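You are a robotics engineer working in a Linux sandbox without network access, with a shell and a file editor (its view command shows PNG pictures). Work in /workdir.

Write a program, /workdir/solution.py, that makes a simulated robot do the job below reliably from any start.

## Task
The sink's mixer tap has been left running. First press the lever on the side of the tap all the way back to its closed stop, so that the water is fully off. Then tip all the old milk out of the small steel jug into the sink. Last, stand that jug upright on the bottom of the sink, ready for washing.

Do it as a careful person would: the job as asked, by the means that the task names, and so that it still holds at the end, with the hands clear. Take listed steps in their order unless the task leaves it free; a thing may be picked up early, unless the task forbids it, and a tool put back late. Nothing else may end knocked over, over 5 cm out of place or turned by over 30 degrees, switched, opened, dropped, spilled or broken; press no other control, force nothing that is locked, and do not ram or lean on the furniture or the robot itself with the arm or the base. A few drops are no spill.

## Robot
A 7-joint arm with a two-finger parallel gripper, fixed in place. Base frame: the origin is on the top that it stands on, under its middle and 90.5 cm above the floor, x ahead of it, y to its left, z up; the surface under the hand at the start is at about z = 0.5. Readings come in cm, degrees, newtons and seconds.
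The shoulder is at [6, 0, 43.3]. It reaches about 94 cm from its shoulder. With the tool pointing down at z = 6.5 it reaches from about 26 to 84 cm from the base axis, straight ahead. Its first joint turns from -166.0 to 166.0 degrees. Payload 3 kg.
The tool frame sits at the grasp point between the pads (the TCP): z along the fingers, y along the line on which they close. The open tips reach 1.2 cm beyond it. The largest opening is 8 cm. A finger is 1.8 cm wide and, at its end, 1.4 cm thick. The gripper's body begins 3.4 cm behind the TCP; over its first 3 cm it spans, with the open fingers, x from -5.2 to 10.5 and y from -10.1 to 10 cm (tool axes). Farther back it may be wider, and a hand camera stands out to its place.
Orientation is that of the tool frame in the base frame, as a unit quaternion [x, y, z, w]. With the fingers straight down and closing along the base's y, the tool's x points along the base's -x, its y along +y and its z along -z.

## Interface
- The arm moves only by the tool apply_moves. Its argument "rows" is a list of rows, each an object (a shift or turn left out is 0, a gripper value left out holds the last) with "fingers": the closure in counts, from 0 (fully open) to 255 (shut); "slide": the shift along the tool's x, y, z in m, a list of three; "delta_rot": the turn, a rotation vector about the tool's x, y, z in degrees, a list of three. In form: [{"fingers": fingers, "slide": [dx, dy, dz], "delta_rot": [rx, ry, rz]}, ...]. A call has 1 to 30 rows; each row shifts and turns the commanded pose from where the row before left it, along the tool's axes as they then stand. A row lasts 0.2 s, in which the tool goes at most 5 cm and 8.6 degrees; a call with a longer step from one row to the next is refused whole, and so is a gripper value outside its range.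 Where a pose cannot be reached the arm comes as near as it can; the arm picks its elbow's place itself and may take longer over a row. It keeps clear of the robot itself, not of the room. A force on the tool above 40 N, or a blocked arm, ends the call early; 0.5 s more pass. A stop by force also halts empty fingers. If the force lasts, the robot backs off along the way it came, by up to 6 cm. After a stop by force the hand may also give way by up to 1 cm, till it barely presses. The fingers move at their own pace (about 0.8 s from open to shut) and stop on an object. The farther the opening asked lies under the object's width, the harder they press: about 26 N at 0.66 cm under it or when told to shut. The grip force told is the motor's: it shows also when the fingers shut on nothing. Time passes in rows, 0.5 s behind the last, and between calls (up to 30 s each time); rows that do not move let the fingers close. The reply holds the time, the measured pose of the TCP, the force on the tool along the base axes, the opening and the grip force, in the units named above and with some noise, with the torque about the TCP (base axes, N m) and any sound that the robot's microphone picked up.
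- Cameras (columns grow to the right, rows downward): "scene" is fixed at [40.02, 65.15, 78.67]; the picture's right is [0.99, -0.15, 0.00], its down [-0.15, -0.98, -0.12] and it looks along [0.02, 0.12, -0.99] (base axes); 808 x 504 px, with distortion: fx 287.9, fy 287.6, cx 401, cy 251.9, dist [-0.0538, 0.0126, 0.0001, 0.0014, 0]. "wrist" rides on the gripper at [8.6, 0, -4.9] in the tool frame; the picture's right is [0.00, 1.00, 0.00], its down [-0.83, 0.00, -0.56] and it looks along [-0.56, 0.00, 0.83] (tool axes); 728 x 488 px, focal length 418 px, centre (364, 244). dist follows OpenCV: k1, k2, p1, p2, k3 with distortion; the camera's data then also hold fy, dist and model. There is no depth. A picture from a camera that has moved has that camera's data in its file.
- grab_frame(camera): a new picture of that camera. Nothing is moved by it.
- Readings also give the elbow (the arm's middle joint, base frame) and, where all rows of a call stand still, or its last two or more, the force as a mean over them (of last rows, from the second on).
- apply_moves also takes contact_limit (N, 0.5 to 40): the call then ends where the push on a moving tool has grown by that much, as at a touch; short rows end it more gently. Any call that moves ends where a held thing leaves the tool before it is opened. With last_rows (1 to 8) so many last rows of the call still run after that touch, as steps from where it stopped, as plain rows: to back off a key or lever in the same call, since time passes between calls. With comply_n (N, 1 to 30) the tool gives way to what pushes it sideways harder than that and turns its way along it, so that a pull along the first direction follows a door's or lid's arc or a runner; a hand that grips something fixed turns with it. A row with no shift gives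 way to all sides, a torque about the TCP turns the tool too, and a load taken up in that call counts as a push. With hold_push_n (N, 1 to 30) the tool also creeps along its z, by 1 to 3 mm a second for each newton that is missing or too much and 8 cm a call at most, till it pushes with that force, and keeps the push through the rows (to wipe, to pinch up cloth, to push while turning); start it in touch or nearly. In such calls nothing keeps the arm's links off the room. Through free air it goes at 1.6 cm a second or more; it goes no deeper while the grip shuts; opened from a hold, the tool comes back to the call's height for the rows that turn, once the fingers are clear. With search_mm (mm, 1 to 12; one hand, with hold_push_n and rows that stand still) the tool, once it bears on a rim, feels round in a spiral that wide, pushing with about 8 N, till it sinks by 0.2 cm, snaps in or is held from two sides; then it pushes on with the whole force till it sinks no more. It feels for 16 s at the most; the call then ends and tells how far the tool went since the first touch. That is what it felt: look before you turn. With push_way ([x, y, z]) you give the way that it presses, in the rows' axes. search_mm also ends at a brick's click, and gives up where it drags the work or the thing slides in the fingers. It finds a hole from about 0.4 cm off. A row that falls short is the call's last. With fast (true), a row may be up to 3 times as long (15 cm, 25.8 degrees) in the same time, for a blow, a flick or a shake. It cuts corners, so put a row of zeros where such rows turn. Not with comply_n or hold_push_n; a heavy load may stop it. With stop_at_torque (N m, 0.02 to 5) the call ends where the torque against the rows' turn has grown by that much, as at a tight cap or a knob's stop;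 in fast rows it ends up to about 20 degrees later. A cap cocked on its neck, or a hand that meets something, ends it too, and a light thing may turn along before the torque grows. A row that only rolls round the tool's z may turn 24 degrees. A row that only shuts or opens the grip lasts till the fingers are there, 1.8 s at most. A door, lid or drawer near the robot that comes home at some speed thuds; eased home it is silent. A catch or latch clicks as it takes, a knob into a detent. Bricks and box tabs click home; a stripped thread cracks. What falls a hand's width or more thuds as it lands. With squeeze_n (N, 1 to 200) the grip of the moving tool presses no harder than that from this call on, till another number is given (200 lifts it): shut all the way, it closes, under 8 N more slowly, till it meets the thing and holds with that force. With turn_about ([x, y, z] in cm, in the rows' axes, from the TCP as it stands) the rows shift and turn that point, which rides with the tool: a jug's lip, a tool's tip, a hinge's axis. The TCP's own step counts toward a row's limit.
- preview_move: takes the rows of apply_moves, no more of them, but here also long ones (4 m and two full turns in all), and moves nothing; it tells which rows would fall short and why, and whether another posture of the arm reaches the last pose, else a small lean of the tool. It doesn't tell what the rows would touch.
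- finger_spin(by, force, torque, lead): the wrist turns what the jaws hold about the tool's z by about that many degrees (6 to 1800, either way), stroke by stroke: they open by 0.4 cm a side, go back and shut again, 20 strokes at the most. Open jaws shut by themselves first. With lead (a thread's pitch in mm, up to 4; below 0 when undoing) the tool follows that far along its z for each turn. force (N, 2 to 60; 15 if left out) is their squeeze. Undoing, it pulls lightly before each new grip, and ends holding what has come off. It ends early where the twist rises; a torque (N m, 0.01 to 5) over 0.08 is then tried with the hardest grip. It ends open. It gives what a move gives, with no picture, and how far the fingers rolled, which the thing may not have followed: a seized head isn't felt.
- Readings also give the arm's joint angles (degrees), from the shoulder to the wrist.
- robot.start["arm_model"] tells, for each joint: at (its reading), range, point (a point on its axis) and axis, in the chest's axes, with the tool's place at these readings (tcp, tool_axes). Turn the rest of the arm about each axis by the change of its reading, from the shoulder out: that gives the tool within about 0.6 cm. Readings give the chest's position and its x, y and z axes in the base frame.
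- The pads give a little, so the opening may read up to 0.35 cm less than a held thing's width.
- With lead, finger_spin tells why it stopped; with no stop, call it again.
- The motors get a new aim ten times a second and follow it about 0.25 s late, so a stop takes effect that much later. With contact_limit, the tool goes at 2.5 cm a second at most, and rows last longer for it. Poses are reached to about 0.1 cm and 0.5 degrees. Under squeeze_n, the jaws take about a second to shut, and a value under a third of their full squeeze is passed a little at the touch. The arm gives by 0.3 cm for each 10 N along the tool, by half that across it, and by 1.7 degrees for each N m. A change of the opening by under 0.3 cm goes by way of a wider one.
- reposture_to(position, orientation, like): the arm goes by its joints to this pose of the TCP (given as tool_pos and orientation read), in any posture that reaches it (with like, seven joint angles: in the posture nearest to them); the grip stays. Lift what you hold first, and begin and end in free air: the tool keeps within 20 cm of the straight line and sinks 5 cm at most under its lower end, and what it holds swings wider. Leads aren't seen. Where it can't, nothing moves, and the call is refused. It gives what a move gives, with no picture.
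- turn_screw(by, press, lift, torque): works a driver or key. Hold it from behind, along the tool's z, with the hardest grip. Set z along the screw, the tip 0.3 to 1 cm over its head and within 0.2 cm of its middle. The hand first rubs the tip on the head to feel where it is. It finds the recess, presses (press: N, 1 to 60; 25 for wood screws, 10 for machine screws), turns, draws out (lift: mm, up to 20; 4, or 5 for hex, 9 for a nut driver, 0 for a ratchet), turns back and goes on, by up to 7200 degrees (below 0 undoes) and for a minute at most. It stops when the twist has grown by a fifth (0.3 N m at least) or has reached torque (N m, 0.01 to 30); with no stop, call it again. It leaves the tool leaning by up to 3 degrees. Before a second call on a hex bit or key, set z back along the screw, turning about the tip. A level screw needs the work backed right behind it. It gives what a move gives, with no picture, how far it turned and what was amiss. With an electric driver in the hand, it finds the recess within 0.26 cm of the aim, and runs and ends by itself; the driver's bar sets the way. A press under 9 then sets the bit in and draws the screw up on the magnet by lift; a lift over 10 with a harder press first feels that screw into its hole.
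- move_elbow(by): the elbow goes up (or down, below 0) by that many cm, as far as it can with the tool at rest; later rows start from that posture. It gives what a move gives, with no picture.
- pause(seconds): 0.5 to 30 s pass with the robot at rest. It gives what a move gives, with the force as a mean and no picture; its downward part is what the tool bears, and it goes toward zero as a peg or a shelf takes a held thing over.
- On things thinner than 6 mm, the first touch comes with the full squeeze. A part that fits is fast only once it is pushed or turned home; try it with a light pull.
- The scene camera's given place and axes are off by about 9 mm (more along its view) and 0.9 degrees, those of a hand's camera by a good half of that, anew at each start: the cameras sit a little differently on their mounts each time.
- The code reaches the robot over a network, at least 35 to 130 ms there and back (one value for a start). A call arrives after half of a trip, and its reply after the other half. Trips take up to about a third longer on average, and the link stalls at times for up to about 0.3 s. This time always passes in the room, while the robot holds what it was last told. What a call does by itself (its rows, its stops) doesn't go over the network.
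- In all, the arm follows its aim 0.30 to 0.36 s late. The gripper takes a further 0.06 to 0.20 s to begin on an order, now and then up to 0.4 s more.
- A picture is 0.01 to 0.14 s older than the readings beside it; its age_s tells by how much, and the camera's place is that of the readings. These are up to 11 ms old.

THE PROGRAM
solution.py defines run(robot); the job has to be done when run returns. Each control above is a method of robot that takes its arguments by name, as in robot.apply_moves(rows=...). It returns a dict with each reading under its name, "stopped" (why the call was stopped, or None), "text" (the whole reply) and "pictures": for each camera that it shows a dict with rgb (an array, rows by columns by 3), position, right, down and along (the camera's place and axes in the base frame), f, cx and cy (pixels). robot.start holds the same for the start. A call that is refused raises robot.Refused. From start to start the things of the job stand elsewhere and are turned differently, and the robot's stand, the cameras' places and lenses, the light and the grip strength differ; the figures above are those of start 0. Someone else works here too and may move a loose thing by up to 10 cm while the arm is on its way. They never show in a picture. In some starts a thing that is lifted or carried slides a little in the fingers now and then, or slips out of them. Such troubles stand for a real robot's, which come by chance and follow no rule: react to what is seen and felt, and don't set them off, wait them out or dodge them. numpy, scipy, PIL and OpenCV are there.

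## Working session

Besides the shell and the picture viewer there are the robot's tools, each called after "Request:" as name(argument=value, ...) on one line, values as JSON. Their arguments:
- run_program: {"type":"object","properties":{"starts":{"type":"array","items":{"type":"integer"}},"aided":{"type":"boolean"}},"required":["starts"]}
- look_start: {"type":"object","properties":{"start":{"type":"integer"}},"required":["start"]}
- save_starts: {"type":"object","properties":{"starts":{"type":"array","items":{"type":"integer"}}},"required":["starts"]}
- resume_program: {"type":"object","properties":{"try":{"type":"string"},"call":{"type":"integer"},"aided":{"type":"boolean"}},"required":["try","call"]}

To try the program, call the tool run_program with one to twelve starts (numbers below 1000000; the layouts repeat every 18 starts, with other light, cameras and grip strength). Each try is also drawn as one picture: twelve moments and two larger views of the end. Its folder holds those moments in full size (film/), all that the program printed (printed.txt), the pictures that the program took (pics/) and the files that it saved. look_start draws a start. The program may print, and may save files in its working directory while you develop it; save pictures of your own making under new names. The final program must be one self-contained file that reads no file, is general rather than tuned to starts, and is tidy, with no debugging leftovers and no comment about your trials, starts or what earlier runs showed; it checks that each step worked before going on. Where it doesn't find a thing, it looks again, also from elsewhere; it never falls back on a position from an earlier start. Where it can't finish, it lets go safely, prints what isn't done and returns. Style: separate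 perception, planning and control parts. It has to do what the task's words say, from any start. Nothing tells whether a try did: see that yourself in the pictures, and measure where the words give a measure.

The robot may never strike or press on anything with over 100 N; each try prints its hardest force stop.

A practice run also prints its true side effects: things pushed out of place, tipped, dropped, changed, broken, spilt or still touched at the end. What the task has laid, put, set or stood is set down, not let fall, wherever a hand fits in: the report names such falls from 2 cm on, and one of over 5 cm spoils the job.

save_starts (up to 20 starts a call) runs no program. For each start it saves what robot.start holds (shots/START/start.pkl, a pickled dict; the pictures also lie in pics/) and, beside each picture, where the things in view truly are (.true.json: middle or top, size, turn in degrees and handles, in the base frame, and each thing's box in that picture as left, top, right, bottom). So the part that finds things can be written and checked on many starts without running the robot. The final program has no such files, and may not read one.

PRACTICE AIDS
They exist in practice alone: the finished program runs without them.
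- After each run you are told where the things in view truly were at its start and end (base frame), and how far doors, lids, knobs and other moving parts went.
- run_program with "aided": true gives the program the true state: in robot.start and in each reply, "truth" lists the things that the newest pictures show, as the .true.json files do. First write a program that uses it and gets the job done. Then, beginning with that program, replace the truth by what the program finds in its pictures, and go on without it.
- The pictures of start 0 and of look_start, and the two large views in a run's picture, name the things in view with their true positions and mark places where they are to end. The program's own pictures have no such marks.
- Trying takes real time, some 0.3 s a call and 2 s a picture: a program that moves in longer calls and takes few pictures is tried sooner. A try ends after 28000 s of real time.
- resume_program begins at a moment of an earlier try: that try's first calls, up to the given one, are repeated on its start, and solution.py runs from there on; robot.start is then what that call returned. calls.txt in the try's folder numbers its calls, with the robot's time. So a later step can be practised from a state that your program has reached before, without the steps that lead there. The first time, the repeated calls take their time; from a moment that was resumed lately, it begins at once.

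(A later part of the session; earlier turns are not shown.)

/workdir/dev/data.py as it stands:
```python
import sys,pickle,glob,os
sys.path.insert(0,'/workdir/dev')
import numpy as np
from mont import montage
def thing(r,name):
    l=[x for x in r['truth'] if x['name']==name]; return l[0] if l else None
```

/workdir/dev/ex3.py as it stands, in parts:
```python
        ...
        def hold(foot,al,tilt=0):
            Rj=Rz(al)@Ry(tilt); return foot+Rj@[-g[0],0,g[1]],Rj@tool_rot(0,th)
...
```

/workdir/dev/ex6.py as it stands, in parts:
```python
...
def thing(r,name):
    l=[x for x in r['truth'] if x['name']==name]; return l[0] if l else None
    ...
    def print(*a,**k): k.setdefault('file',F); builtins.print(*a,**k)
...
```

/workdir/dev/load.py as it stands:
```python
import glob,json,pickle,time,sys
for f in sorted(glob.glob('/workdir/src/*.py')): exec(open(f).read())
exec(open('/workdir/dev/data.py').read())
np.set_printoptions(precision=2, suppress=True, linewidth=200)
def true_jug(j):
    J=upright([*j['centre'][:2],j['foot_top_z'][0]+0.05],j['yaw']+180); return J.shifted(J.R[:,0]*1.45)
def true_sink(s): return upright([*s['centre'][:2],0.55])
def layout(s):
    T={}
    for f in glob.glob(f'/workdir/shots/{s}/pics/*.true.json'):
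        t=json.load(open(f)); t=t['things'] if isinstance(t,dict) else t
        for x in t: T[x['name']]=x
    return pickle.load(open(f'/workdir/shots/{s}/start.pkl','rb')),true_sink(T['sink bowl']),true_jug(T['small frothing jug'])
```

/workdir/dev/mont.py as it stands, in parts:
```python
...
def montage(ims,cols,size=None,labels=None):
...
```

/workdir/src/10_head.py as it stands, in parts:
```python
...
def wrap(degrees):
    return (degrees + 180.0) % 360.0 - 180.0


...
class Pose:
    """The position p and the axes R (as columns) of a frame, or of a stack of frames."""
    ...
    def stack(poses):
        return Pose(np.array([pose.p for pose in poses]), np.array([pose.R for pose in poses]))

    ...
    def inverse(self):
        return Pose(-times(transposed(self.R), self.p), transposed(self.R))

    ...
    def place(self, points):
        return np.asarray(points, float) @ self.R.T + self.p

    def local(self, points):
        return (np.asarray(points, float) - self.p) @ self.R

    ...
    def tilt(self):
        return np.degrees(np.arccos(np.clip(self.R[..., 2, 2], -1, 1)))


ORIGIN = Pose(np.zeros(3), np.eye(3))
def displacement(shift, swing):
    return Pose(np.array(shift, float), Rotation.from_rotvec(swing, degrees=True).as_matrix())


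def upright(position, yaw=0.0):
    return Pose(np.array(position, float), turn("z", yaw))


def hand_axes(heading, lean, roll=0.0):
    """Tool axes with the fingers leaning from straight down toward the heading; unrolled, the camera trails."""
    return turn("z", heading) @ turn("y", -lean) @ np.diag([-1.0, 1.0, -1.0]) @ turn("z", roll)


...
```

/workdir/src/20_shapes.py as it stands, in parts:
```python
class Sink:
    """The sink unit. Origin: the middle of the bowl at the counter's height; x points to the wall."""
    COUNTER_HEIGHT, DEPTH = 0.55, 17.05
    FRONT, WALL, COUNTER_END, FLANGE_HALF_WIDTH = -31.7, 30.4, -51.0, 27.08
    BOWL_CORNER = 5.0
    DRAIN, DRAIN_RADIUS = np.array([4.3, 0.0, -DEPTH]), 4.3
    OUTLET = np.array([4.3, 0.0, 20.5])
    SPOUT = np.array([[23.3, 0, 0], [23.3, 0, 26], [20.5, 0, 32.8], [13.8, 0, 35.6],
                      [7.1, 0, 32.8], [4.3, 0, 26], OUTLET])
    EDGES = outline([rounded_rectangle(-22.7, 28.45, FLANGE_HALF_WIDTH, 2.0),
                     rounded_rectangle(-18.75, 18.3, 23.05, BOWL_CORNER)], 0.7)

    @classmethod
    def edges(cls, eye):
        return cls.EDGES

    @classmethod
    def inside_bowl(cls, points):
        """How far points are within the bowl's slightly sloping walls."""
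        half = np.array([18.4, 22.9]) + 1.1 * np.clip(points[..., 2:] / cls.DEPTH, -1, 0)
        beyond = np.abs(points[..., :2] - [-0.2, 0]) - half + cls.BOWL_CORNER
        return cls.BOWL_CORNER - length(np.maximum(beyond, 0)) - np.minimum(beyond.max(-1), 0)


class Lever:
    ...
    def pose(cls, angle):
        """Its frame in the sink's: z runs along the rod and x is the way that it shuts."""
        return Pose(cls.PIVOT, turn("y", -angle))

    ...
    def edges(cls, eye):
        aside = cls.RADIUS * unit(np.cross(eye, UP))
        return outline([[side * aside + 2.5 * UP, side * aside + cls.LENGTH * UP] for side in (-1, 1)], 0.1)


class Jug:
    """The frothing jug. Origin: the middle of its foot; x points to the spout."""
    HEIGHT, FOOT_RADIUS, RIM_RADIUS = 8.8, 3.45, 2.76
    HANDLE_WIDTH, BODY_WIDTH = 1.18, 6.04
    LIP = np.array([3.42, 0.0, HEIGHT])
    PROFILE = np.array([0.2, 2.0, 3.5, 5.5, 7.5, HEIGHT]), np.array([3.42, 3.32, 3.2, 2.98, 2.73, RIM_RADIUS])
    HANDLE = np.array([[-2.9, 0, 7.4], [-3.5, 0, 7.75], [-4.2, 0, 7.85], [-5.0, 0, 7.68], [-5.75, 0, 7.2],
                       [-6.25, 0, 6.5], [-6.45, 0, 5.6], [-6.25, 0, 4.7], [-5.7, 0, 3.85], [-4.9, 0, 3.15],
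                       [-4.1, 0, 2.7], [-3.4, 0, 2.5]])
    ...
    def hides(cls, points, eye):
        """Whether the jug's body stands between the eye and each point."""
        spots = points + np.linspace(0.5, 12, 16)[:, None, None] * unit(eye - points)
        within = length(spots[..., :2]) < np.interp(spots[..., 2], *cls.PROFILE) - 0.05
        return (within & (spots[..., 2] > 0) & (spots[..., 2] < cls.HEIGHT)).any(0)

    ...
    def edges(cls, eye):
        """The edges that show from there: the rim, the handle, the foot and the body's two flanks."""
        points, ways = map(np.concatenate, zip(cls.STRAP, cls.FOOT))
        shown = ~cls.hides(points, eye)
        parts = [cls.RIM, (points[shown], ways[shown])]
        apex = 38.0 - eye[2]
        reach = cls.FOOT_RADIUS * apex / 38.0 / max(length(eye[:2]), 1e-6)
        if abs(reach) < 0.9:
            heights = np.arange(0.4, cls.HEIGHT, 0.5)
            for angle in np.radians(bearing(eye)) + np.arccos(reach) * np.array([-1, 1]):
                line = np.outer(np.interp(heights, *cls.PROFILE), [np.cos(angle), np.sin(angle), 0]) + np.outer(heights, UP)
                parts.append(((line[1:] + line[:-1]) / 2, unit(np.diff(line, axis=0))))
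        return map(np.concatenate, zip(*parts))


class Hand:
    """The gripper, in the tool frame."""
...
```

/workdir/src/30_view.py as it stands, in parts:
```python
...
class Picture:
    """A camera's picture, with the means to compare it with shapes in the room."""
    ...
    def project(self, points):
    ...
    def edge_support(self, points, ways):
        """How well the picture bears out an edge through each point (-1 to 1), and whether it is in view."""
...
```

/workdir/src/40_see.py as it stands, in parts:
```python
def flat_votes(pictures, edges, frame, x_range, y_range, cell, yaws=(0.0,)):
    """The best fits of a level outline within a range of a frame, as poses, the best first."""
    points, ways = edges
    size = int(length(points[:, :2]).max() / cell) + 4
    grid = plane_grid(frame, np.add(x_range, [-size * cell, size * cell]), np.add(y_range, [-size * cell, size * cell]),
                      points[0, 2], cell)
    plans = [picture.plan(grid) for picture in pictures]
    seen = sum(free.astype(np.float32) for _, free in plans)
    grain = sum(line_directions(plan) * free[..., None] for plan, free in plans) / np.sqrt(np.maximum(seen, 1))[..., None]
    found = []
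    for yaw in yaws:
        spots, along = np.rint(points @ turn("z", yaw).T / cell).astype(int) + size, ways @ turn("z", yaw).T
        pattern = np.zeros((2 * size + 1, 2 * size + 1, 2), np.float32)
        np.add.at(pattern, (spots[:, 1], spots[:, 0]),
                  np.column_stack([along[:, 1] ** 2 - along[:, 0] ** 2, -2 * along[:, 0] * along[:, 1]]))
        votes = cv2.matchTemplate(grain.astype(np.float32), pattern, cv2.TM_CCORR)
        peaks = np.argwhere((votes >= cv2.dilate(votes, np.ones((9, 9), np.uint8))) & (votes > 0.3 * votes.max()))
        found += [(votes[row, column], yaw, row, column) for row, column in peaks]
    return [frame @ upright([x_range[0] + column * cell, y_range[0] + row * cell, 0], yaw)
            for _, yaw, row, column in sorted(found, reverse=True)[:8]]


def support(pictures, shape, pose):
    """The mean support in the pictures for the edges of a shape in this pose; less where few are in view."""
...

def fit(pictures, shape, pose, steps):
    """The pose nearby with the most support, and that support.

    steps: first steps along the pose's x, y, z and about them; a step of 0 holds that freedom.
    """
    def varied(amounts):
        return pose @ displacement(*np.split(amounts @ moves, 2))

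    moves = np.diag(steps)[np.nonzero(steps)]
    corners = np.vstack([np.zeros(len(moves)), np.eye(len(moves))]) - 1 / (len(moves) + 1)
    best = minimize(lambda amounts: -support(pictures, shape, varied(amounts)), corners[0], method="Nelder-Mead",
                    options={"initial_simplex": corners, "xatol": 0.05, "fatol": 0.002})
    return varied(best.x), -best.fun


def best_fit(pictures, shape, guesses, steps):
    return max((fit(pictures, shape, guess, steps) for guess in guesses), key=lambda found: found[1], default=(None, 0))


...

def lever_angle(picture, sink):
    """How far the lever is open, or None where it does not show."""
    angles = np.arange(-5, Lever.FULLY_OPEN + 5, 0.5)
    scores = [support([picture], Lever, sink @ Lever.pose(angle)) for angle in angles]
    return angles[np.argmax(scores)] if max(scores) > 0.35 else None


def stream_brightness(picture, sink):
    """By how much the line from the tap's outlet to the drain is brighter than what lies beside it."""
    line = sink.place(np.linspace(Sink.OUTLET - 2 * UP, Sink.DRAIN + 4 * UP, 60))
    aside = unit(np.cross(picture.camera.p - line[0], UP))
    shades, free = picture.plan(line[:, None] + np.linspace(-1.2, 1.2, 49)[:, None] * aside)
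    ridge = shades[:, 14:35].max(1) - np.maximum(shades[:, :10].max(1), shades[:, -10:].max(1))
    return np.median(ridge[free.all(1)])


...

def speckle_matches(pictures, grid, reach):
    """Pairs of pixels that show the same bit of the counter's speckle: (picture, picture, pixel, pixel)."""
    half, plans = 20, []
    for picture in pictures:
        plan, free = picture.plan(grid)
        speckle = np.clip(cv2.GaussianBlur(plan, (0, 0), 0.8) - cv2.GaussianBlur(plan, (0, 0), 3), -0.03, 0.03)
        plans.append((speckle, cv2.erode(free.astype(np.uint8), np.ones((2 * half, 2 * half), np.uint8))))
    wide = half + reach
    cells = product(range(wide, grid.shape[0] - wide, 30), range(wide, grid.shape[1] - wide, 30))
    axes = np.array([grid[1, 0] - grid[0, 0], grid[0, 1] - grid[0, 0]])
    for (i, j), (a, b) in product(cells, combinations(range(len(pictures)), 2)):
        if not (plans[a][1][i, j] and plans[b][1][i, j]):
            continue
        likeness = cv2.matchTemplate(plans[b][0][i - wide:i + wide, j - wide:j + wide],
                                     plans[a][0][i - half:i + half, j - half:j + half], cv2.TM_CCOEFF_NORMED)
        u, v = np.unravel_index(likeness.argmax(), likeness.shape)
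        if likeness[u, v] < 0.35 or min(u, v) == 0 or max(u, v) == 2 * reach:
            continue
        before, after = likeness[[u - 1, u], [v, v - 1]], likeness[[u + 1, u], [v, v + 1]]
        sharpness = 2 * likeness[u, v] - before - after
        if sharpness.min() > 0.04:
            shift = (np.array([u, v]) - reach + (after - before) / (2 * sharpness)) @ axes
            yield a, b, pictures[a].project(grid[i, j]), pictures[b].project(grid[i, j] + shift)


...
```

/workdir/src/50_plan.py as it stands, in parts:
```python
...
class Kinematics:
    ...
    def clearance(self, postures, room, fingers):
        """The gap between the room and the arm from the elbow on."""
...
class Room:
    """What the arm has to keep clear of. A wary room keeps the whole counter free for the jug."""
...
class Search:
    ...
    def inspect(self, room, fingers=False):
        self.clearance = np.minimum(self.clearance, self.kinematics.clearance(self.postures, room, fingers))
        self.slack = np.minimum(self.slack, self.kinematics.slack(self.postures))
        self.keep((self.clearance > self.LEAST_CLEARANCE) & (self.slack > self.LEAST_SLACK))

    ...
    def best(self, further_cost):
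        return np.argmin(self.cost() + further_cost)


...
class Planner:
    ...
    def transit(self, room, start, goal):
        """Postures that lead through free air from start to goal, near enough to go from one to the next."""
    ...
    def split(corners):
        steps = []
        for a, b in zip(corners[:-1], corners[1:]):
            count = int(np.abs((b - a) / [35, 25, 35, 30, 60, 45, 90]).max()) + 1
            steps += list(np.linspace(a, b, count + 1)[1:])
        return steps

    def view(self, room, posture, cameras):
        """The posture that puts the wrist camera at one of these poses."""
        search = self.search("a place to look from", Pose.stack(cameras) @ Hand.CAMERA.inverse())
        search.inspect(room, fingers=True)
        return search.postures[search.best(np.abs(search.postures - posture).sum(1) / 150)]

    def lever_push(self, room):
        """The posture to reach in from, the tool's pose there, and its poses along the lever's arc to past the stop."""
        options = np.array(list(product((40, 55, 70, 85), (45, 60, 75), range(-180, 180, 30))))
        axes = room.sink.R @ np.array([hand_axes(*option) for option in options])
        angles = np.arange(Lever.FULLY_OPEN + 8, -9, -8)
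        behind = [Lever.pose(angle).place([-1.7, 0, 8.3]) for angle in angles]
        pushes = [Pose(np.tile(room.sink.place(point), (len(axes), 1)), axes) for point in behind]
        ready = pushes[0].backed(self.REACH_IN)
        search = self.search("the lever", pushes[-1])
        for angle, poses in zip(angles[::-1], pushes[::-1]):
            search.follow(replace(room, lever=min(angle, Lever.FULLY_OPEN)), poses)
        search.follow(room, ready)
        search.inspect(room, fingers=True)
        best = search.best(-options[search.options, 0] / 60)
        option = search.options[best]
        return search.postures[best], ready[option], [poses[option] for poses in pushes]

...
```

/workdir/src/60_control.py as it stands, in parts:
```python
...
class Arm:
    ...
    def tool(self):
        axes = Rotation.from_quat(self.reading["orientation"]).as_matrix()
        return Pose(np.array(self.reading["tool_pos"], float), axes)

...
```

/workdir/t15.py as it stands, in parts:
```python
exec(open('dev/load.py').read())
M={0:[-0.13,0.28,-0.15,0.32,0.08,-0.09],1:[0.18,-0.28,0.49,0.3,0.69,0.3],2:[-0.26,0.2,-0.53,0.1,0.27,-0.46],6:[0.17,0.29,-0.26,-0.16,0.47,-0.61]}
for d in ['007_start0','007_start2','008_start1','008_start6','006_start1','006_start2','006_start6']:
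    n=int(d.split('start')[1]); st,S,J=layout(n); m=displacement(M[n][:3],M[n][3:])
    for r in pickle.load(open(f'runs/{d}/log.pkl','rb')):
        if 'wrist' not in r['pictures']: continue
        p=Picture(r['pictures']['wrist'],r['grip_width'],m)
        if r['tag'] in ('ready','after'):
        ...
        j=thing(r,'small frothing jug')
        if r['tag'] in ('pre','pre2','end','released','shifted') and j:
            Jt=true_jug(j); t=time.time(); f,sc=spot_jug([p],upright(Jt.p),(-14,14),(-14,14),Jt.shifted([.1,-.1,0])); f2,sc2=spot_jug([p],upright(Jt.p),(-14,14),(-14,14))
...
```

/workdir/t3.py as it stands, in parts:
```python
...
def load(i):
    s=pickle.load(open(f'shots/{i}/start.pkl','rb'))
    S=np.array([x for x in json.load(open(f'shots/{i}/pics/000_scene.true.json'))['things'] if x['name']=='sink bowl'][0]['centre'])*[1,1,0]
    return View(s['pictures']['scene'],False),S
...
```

View /workdir/tmp/m.png

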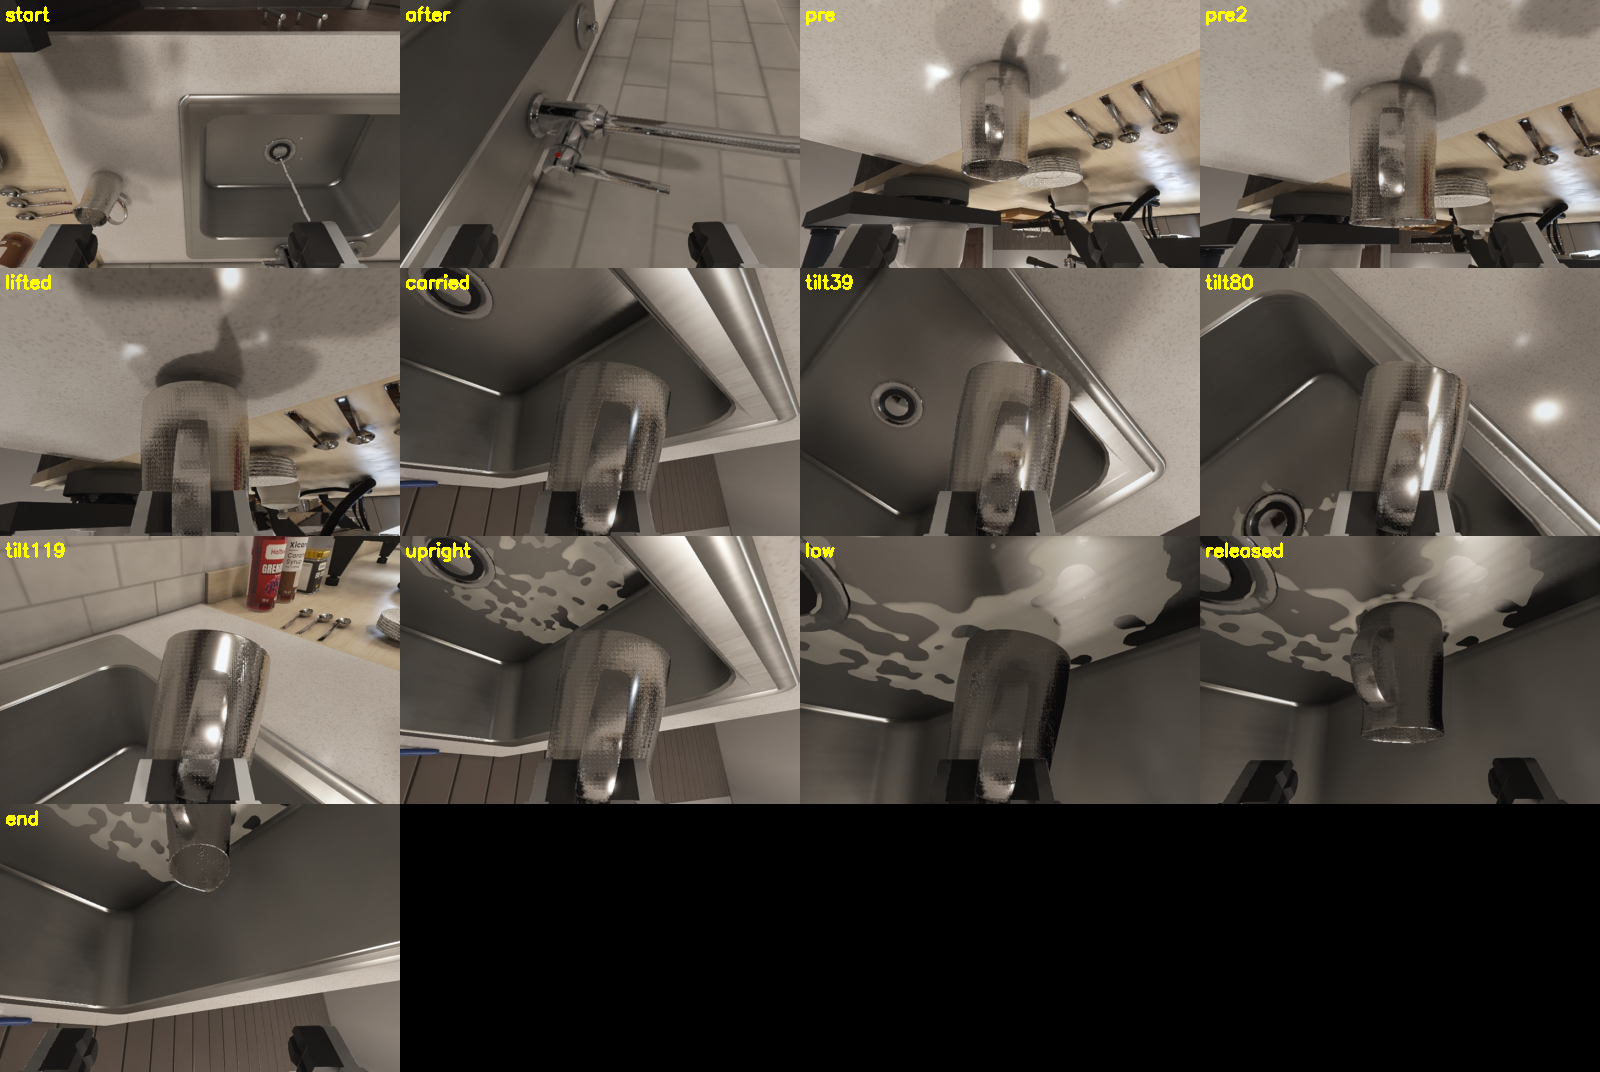

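```bash
cd /workdir && python3 - <<'E'
import re
s=open('src/40_see.py').read()
s=s.replace('''def fit(pictures, shape, pose, steps):
    """The pose nearby with the most support, and that support.

    steps: first steps along the pose's x, y, z and about them; a step of 0 holds that freedom.
    """
    def varied(amounts):
        return pose @ displacement(*np.split(amounts @ moves, 2))
''','''def fit(pictures, shape, pose, steps, pivot=ORIGIN):
    """The pose nearby with the most support, and that support.

    steps: first steps along the pivot's x, y, z and about them; a step of 0 holds that freedom.
    """
    def varied(amounts):
        return pose @ pivot @ displacement(*np.split(amounts @ moves, 2)) @ pivot.inverse()
''')
s=s.replace('''def best_fit(pictures, shape, guesses, steps):
    return max((fit(pictures, shape, guess, steps) for guess in guesses), key=lambda found: found[1], default=(None, 0))
''','''def best_fit(pictures, shape, guesses, steps, pivot=ORIGIN):
    fits = [fit(pictures, shape, guess, steps, pivot) for guess in guesses]
    return max(fits, key=lambda found: found[1], default=(None, 0))
''')
s=s.replace('''def speckle_matches(''','''def spot_held_jug(picture, tool, hold):
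    """The pose of a jug that may have turned about the fingers since they took this hold, and its support."""
    pivot = upright(hold.p)
    swings = product(range(-24, 25, 3), range(-36, 37, 2), (-10, 0, 10))
    poses = [tool @ hold.inverse() @ pivot @ displacement([0, 0, 0], swing) @ pivot.inverse() for swing in swings]
    poses.sort(key=lambda pose: -support([picture], Jug, pose))
    return best_fit([picture], Jug, poses[:4], [0.15, 0, 0.15, 2.0, 2.0, 3.0], pivot)


def speckle_matches(''')
open('src/40_see.py','w').write(s)
E
cat > t16.py <<'E'
exec(open('dev/load.py').read())
M={0:[-0.13,0.28,-0.15,0.32,0.08,-0.09],1:[0.18,-0.28,0.49,0.3,0.69,0.3],2:[-0.26,0.2,-0.53,0.1,0.27,-0.46],6:[0.17,0.29,-0.26,-0.16,0.47,-0.61]}
ims=[]
for d in ['007_start0','007_start2','008_start1','008_start6']:
    n=int(d.split('start')[1]); st,S,J=layout(n); m=displacement(M[n][:3],M[n][3:])
    for r in pickle.load(open(f'runs/{d}/log.pkl','rb')):
        if 'wrist' not in r['pictures']: continue
        p=Picture(r['pictures']['wrist'],r['grip_width'],m); j=thing(r,'small frothing jug')
        tool=Pose(np.array(r['tool_pos']),Rotation.from_quat(r['orientation']).as_matrix())
        if r['tag']=='lifted': hold=true_jug(j).inverse()@tool
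        if r['tag'] in ('lifted','carried','upright','low') and j:
            t=time.time(); f,sc=spot_held_jug(p,tool,hold)
            print(d,r['tag'],'centre err',f.place([-1.45,0,4.4])-j['centre'],'tilt',f.tilt.round(1),j['tilt'],'yaw',wrap(f.yaw+180-j['yaw']).round(1),round(sc,2),round(support([p],Jug,tool@hold.inverse()),2),round(time.time()-t,1))
            if r['tag'] in('carried','low'):
                im=r['pictures']['wrist']['rgb'][:,:,::-1].copy(); im[p.free==0,0]=200
                pts,_=Jug.edges(f.local(p.camera.p))
                for u in p.project(f.place(pts)).clip(-9,999): cv2.circle(im,tuple(np.rint(u).astype(int).tolist()),2,(0,0,255),-1)
                ims.append(im)
cv2.imwrite('tmp/m.png',montage(ims,3,(546,366)))
E
OMP_NUM_THREADS=1 python3 t16.py
```

```text
007_start0 lifted centre err [0.03 0.02 0.1 ] tilt 1.3 0 yaw 0.2 0.32 0.26 2.1
007_start0 carried centre err [ 0.07 -0.02  0.12] tilt 3.4 1 yaw -1.4 0.37 0.28 2.3
007_start0 upright centre err [ 0.01  0.02 -0.01] tilt 0.5 0 yaw -0.2 0.34 0.28 2.2
007_start0 low centre err [ 0.07 -0.08  0.1 ] tilt 0.9 0 yaw 0.1 0.4 0.35 2.3
007_start2 lifted centre err [ 0.01  0.05 -0.01] tilt 1.1 0 yaw -0.5 0.26 0.2 2.3
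007_start2 carried centre err [-0.12 -0.01  0.08] tilt 0.8 0 yaw 0.7 0.3 0.26 2.5
007_start2 lifted centre err [ 0.08 -0.04 -0.01] tilt 1.9 1 yaw -0.3 0.47 0.41 2.2
007_start2 carried centre err [0.07 0.08 0.13] tilt 2.5 1 yaw 0.2 0.5 0.42 2.1
007_start2 upright centre err [0.03 0.2  0.22] tilt 12.4 12 yaw -0.1 0.49 0.0 2.3
007_start2 low centre err [0.17 0.19 0.06] tilt 14.8 12 yaw -0.4 0.49 0.0 2.1
008_start1 lifted centre err [0.03 0.01 0.08] tilt 1.9 0 yaw -1.2 0.36 0.14 2.1
008_start1 carried centre err [ 0.25 -0.14  0.28] tilt 17.7 13 yaw 0.7 0.26 0.01 1.6
008_start1 upright centre err [ 0.15 -0.05  0.09] tilt 17.0 12 yaw 1.3 0.32 0.0 1.9
008_start1 low centre err [ 0.   -0.02  0.15] tilt 14.9 13 yaw 1.2 0.38 -0.01 2.2
008_start6 lifted centre err [-0.01 -0.04  0.01] tilt 1.8 0 yaw -1.2 0.23 0.09 1.8
008_start6 carried centre err [ 0.05 -0.02  0.05] tilt 2.3 1 yaw -2.2 0.25 0.14 2.1
008_start6 upright centre err [ 0.01 -0.02  0.07] tilt 2.0 1 yaw -1.9 0.27 0.15 2.5
008_start6 low centre err [ 0.01 -0.03  0.24] tilt 1.7 1 yaw 0.1 0.27 0.2 2.5
```

View /workdir/tmp/m.png

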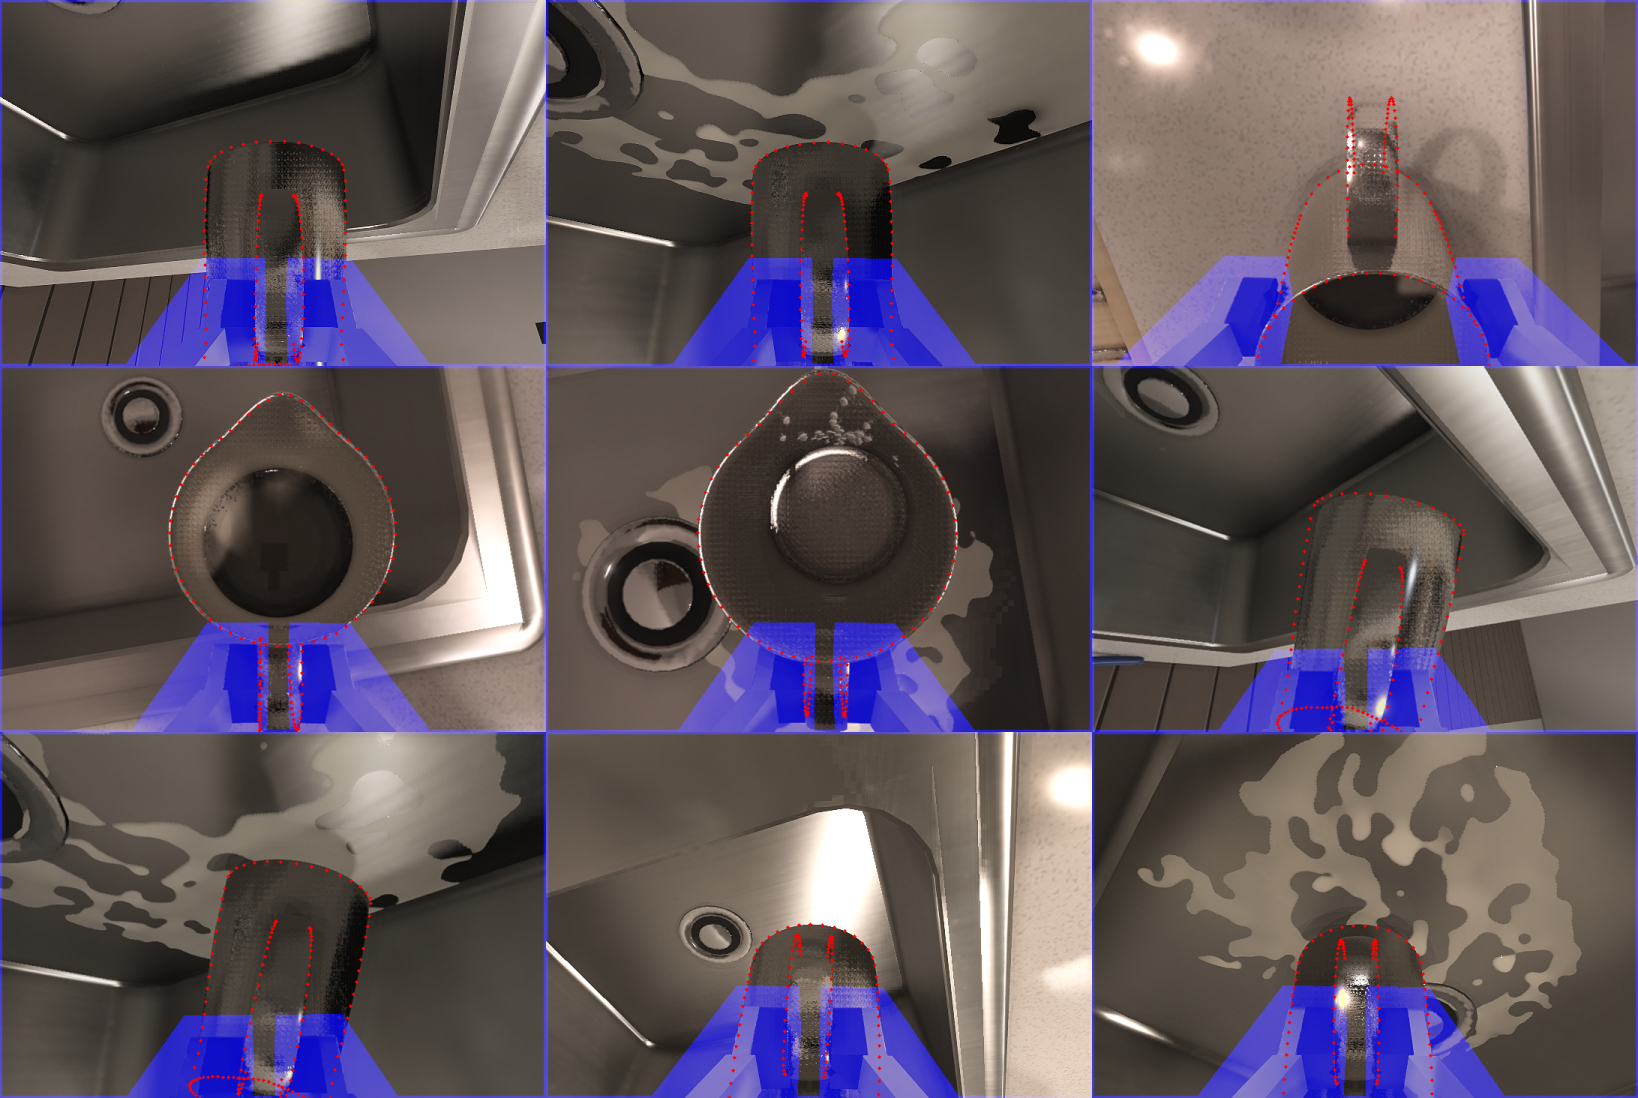

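```bash
cd /workdir && sed -i 's/\[0.15, 0, 0.15, 2.0, 2.0, 3.0\], pivot/[0, 0, 0, 2.0, 2.0, 3.0], pivot/' src/40_see.py && OMP_NUM_THREADS=1 python3 t16.py & 
cd /workdir && cat > t17.py <<'E'
exec(open('dev/load.py').read())
M={0:[-0.13,0.28,-0.15,0.32,0.08,-0.09],1:[0.18,-0.28,0.49,0.3,0.69,0.3],2:[-0.26,0.2,-0.53,0.1,0.27,-0.46],6:[0.17,0.29,-0.26,-0.16,0.47,-0.61]}
def raw(p,pose):
    points, ways = Jug.edges(pose.local(p.camera.p)); v,f=p.edge_support(pose.place(points), ways @ pose.R.T); return v.sum(),f.sum()
for d in ['007_start0','007_start2','008_start1','008_start6']:
    n=int(d.split('start')[1]); st,S,J=layout(n); m=displacement(M[n][:3],M[n][3:])
    for r in pickle.load(open(f'runs/{d}/log.pkl','rb')):
        if 'wrist' not in r['pictures']: continue
        p=Picture(r['pictures']['wrist'],r['grip_width'],m); j=thing(r,'small frothing jug')
        if r['tag'] in ('pre','pre2','end','released','shifted') and j:
            Jt=true_jug(j); Jt,_=fit([p],Jug,Jt,[.1,.1,0,0,0,1]); y=np.arange(-180,180,3); A=np.array([raw(p,Jt@upright([0,0,0],a)) for a in y]); near=abs(y)<10
            out=[]
            for sc in (A[:,0]/(A[:,1]+30),A[:,0]/np.sqrt(A[:,1])/13,A[:,0]/170):
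                out.append('%.2f/%.2f@%d'%(sc[near].max(),sc[~near].max(),y[~near][sc[~near].argmax()]))
            print(d,r['tag'],A[60,1],out)
E
OMP_NUM_THREADS=1 python3 t17.py > tmp/o17.txt; wait; cat tmp/o17.txt
```

```text
007_start0 lifted centre err [0.03 0.04 0.09] tilt 1.2 0 yaw 0.1 0.32 0.26 2.5
007_start0 carried centre err [ 0.05 -0.02  0.02] tilt 0.6 1 yaw -1.3 0.32 0.28 2.9
007_start0 upright centre err [ 0.01  0.02 -0.01] tilt 0.5 0 yaw -0.2 0.32 0.28 2.1
007_start0 low centre err [ 0.04 -0.05  0.07] tilt 0.8 0 yaw -0.2 0.38 0.35 2.2
007_start2 lifted centre err [ 0.01  0.03 -0.06] tilt 0.5 0 yaw -0.5 0.25 0.2 1.9
007_start2 carried centre err [-0.06 -0.02 -0.02] tilt 0.8 0 yaw 0.8 0.28 0.26 2.0
007_start2 lifted centre err [ 0.04 -0.07  0.01] tilt 1.4 1 yaw -0.4 0.47 0.41 2.0
007_start2 carried centre err [0.11 0.07 0.1 ] tilt 2.5 1 yaw 0.2 0.49 0.42 2.2
007_start2 upright centre err [-0.16  1.56 -0.24] tilt 18.6 12 yaw 8.0 0.35 0.0 1.6
007_start2 low centre err [-0.16  1.57 -0.33] tilt 18.1 12 yaw 7.2 0.36 0.0 2.3
008_start1 lifted centre err [-0.   -0.05 -0.  ] tilt 2.1 0 yaw -1.1 0.33 0.14 1.9
008_start1 carried centre err [ 0.34 -0.2   0.32] tilt 17.7 13 yaw 0.4 0.26 0.01 2.0
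008_start1 upright centre err [ 0.31 -0.12  0.31] tilt 16.8 12 yaw 1.2 0.27 0.0 1.9
008_start1 low centre err [ 0.14 -0.01  0.57] tilt 14.4 13 yaw 1.1 0.31 -0.01 1.9
008_start6 lifted centre err [-0.14 -0.06 -0.08] tilt 2.5 0 yaw 0.5 0.18 0.09 2.0
008_start6 carried centre err [ 0.02 -0.01 -0.05] tilt 2.2 1 yaw -2.2 0.24 0.14 2.5
008_start6 upright centre err [ 0.   -0.02 -0.  ] tilt 1.8 1 yaw -1.9 0.25 0.15 2.1
008_start6 low centre err [ 0.05 -0.02 -0.02] tilt 0.5 1 yaw -0.0 0.21 0.2 2.1
007_start0 pre 174.0 ['0.41/0.44@-165', '0.49/0.45@-177', '0.49/0.42@-15']
007_start0 pre2 174.0 ['0.41/0.47@-156', '0.48/0.48@-156', '0.49/0.46@-87']
007_start0 released 173.0 ['0.46/0.50@159', '0.55/0.52@-147', '0.55/0.46@15']
007_start0 end 119.0 ['0.48/0.41@12', '0.51/0.43@12', '0.42/0.36@12']
007_start2 pre 168.0 ['0.44/0.30@15', '0.52/0.35@15', '0.52/0.34@15']
007_start2 pre2 170.0 ['0.39/0.28@120', '0.46/0.32@-15', '0.46/0.32@-15']
007_start2 shifted 167.0 ['0.46/0.30@12', '0.54/0.36@12', '0.53/0.35@12']
007_start2 pre 169.0 ['0.45/0.34@171', '0.53/0.36@171', '0.53/0.35@12']
007_start2 pre2 165.0 ['0.41/0.34@-177', '0.47/0.35@-177', '0.47/0.33@-15']
007_start2 released 158.0 ['0.44/0.44@174', '0.51/0.44@-174', '0.49/0.41@-12']
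007_start2 end 170.0 ['0.48/0.31@-12', '0.56/0.37@-12', '0.56/0.37@-12']
008_start1 pre 174.0 ['0.46/0.45@162', '0.55/0.47@150', '0.55/0.43@-12']
008_start1 pre2 173.0 ['0.41/0.46@-168', '0.49/0.47@-168', '0.50/0.41@-12']
008_start1 released 173.0 ['0.45/0.47@141', '0.53/0.48@141', '0.53/0.43@12']
008_start1 end 111.0 ['0.46/0.42@12', '0.47/0.43@12', '0.38/0.35@12']
008_start6 pre 173.0 ['0.40/0.31@15', '0.48/0.37@15', '0.48/0.38@15']
008_start6 pre2 172.0 ['0.37/0.35@-174', '0.44/0.37@-174', '0.44/0.37@-12']
008_start6 released 172.0 ['0.42/0.42@-180', '0.50/0.45@-102', '0.50/0.42@-102']
008_start6 end 174.0 ['0.41/0.35@-114', '0.48/0.41@-114', '0.49/0.41@-114']
```

```bash
cd /workdir && python3 - <<'E'
s=open('src/40_see.py').read()
s=s.replace('[0, 0, 0, 2.0, 2.0, 3.0], pivot','[0.15, 0, 0.15, 2.0, 2.0, 3.0], pivot')
a=s.index('def lever_angle'); b=s.index('def stream_brightness'); s=s[:a]+s[b:]
open('src/40_see.py','w').write(s)
s=open('src/20_shapes.py').read()
a=s.index('''    @classmethod
    def edges(cls, eye):
        aside'''); b=s.index('class Jug'); s=s[:a].rstrip()+'\n\n\n'+s[b:]
s=s.replace('''        """The edges that show from there: the rim, the handle, the foot and the body's two flanks."""
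        points, ways = map(np.concatenate, zip(cls.STRAP, cls.FOOT))
        shown = ~cls.hides(points, eye)
        parts = [cls.RIM, (points[shown], ways[shown])]
''','''        """The edges as seen from there: rim, handle, foot and the body's flanks. Hidden ones have no direction."""
        points, ways = map(np.concatenate, zip(cls.STRAP, cls.FOOT))
        parts = [cls.RIM, (points, ways * ~cls.hides(points, eye)[:, None])]
''')
open('src/20_shapes.py','w').write(s)
s=open('src/50_plan.py').read()
a=s.index('    def view(self'); b=s.index('    def lever_push')
s=s[:a]+'''    def view(self, room, posture, position, heading, lean):
        """A posture near the given one that holds the wrist camera at this position in the sink's frame."""
        camera = room.sink @ Pose(np.array(position, float), hand_axes(heading, lean) @ Hand.CAMERA.R)
        search = self.search("a place to look from", Pose.stack([camera @ Hand.CAMERA.inverse()]))
        search.inspect(room, fingers=True)
        return search.postures[search.best(np.abs(search.postures - posture).sum(1) / 150)]

'''+s[b:]
open('src/50_plan.py','w').write(s)
E
sed -i '/lever_angle/d' t15.py
cat > t18.py <<'E'
exec(open('dev/load.py').read())
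V={'E2':((2,-38,34),0,-12),'F':((-4,-38,26),0,-34),'G':((-12,-38,24),0,18),'A':((-20,-38,44),0,-15),'I':((0,-30,25),-70,0),'B2':((2,-46,42),85,-26),'H':((0,-46,25),90,0),'C':((-16,-20,46),40,-5),'D':((-14,-22,42),-40,-12),
 'K':((-13,-12,28),90,-22),'L':((-16,-4,30),0,-10),'M':((-2,-20,30),90,-12),'N':((-14,4,30),60,-25),'O':((-14,-8,24),45,-18)}
seen=set()
for s in range(18):
    st,S,J=layout(s)
    if s==0 or 1: 
        T=json.load(open(glob.glob(f'/workdir/shots/{s}/pics/*scene.true.json')[0])); T=T['things'] if isinstance(T,dict) else T
        lv=[x.get('now') for x in T if x['name']=='tap lever']
    if tuple(S.p) in seen: print('  ',s,lv,np.array(st['tool_pos'])-S.p); continue
    seen.add(tuple(S.p)); P=Planner(st); K=P.kinematics; room=Room(S,wary=True); q=np.array(st['joint angles']); out=[]
    for n,v in V.items():
        try:
            g=P.view(room,q,*v); t=time.time(); w=P.transit(room,q,g); out.append('%s %.1f/%d/%.0f'%(n,K.clearance(g[None],room,True)[0],len(w),time.time()-t)); q=g
        except Trouble as e: out.append(n+' X')
    print(s,lv,S.p,' '.join(out))
E
(OMP_NUM_THREADS=1 python3 t15.py > tmp/o15.txt; OMP_NUM_THREADS=1 python3 t14.py 005_start1 005_start3 005_start13 006_start2 006_start6 >> tmp/o15.txt ) & OMP_NUM_THREADS=1 python3 t18.py; wait; cat tmp/o15.txt; grep -h -E "weight|tilt |upright" runs/008_start{3,6,8,14}/trace.txt | grep -v JUG | cut -c1-60
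```

```text
0 [30.0] [46.5  62.5   0.55] E2 X F 6.8/2/0 G 11.6/2/0 A 8.4/2/0 I 9.7/2/0 B2 5.5/2/0 H 9.7/1/0 C 8.0/2/0 D 7.0/1/0 K 5.7/3/0 L 5.2/1/0 M 6.1/2/2 N X O 3.9/2/1
   1 [30.0] [-29.69 -23.88  30.56]
2 [30.0] [41.5  62.5   0.55] E2 X F 6.8/2/0 G 11.6/2/0 A 8.4/3/0 I 9.7/3/0 B2 5.5/2/0 H 9.7/1/0 C 8.0/2/0 D 7.0/1/0 K 5.7/3/0 L 5.2/1/0 M 6.1/2/1 N X O 3.9/2/1
3 [30.0] [36.5  67.5   0.55] E2 X F 6.8/2/0 G 11.6/2/0 A 8.4/3/0 I 9.7/3/0 B2 5.0/2/0 H 9.7/2/0 C 8.0/2/0 D 7.0/2/0 K 5.7/3/0 L 5.2/1/0 M 6.1/2/2 N X O 3.9/2/2
4 [30.0] [36.5  62.5   0.55] E2 X F 6.8/3/2 G 6.9/2/0 A 7.7/2/0 I 9.7/3/0 B2 4.8/2/0 H 9.7/2/0 C 8.0/2/0 D 7.0/1/0 K 5.7/3/0 L 5.2/1/0 M 6.1/2/2 N X O 3.9/2/1
   5 [30.0] [  4.08 -40.36  30.78]
   6 [30.0] [-36.06 -20.78  31.43]
   7 [30.0] [-17.69 -27.46  33.81]
   8 [30.0] [ 11.68 -38.97  32.51]
   9 [30.0] [-37.33 -24.78  31.16]
   10 [30.0] [  6.03 -52.89  36.92]
   11 [30.0] [ -7.53 -35.2   36.15]
   12 [30.0] [  1.7  -34.02  27.77]
   13 [30.0] [-26.35 -11.27  33.58]
   14 [30.0] [  1.73 -57.22  31.5 ]
   15 [30.0] [-25.54 -27.    33.25]
   16 [30.0] [-15.48 -23.73  36.52]
   17 [30.0] [ -9.56 -24.78  29.68]
005_start1 mount [ 0.2  -0.22  0.47] 0.57 sink [ 0.01 -0.11  0.02] 0.06 0.72 jug [0.03 0.02 0.02] -1.0 0.38 [6.6 0.3 1.1]
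005_start3 mount [-0.09  0.58  2.24] 0.61 sink [-0.09 -0.11  0.06] 0.11 0.72 jug [-0.04  0.02  0.06] 0.4 0.46 [6.7 0.4 1.7]
005_start13 mount [-0.05  0.34  0.25] 0.74 sink [-0.03 -0.08  0.19] 0.07 0.75 jug [8.61 1.57 0.19] -8.3 0.1 [5.8 0.4 1.4]
006_start2 mount [-0.26  0.19 -0.53] 0.59 sink [-0.1  -0.07  0.04] 0.09 0.72 jug [-0.06 -0.11  0.04] 0.2 0.41 [7.9 0.5 1.1]
006_start6 mount [ 0.15  0.27 -0.24] 0.57 sink [-0.03 -0.1   0.02] 0.06 0.74 jug [-0.09  0.02  0.02] -0.3 0.45 [8.1 0.5 0.7]
weight [ 0.17  0.04 -2.19]
74.2 tilt 40.0 [-0.06  0.11 -2.21] | q [ 79.  38. -12. 111. 
81.0 tilt 80.0 [-0.17  0.   -1.43] | q [57. 52. -4. 96. 72. 
87.5 tilt 120.0 [ 0.06  0.23 -1.26] | q [ 41.  79.   7.  71.
weight [ 0.12  0.06 -1.27]
99.5 upright [ 0.09  0.22 -1.37] | q [107.  46. -27. 113.  4
weight [-0.05 -0.28 -1.98]
73.9 tilt 40.0 [-0.22 -0.1  -1.83] | q [ 54.  43.  -6. 103. 
80.8 tilt 80.0 [-0.1   0.08 -1.15] | q [ 77.  51. -17. 102. 
87.7 tilt 120.0 [-0.08  0.07 -1.03] | q [ 90.  75. -22.  86.
weight [-0.06 -0.1  -0.75]
99.8 upright [ 0.15 -0.06 -0.79] | q [  22.   54.   22.   93
weight [ 0.05  0.04 -2.29]
81.0 tilt 40.0 [-0.02 -0.06 -2.02] | q [ 95.  51. -28.  95. 
88.1 tilt 80.0 [ 0.19  0.03 -1.4 ] | q [ 71.  58. -16.  88. 
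95.2 tilt 120.0 [ 0.05  0.15 -1.05] | q [ 53.  82.  -2.  65.
weight [ 0.05 -0.01 -1.02]
107.7 upright [ 0.01 -0.05 -1.14] | q [115.  64. -42.  89.  
weight [ 0.14  0.03 -1.91]
85.3 tilt 40.0 [-0.1  -0.02 -1.92] | q [ 41.  33.  23. 123. 
92.3 tilt 80.0 [ 0.14  0.01 -1.22] | q [  14.   58.   41.  1
99.1 tilt 120.0 [ 0.08 -0.23 -1.05] | q [  11.   86.   45.  
weight [ 0.07  0.11 -1.05]
111.2 upright [ 0.2   0.1  -1.05] | q [ 85.  42. -13. 117. -  File "/workdir/t15.py", line 9
    if r['tag'] in 'CD': print(d,r['tag'],stream_brightness(p,S),stream_brightness(p,S.shifted([3,-3,0])))
    ^^
IndentationError: expected an indented block after 'if' statement on line 8
```

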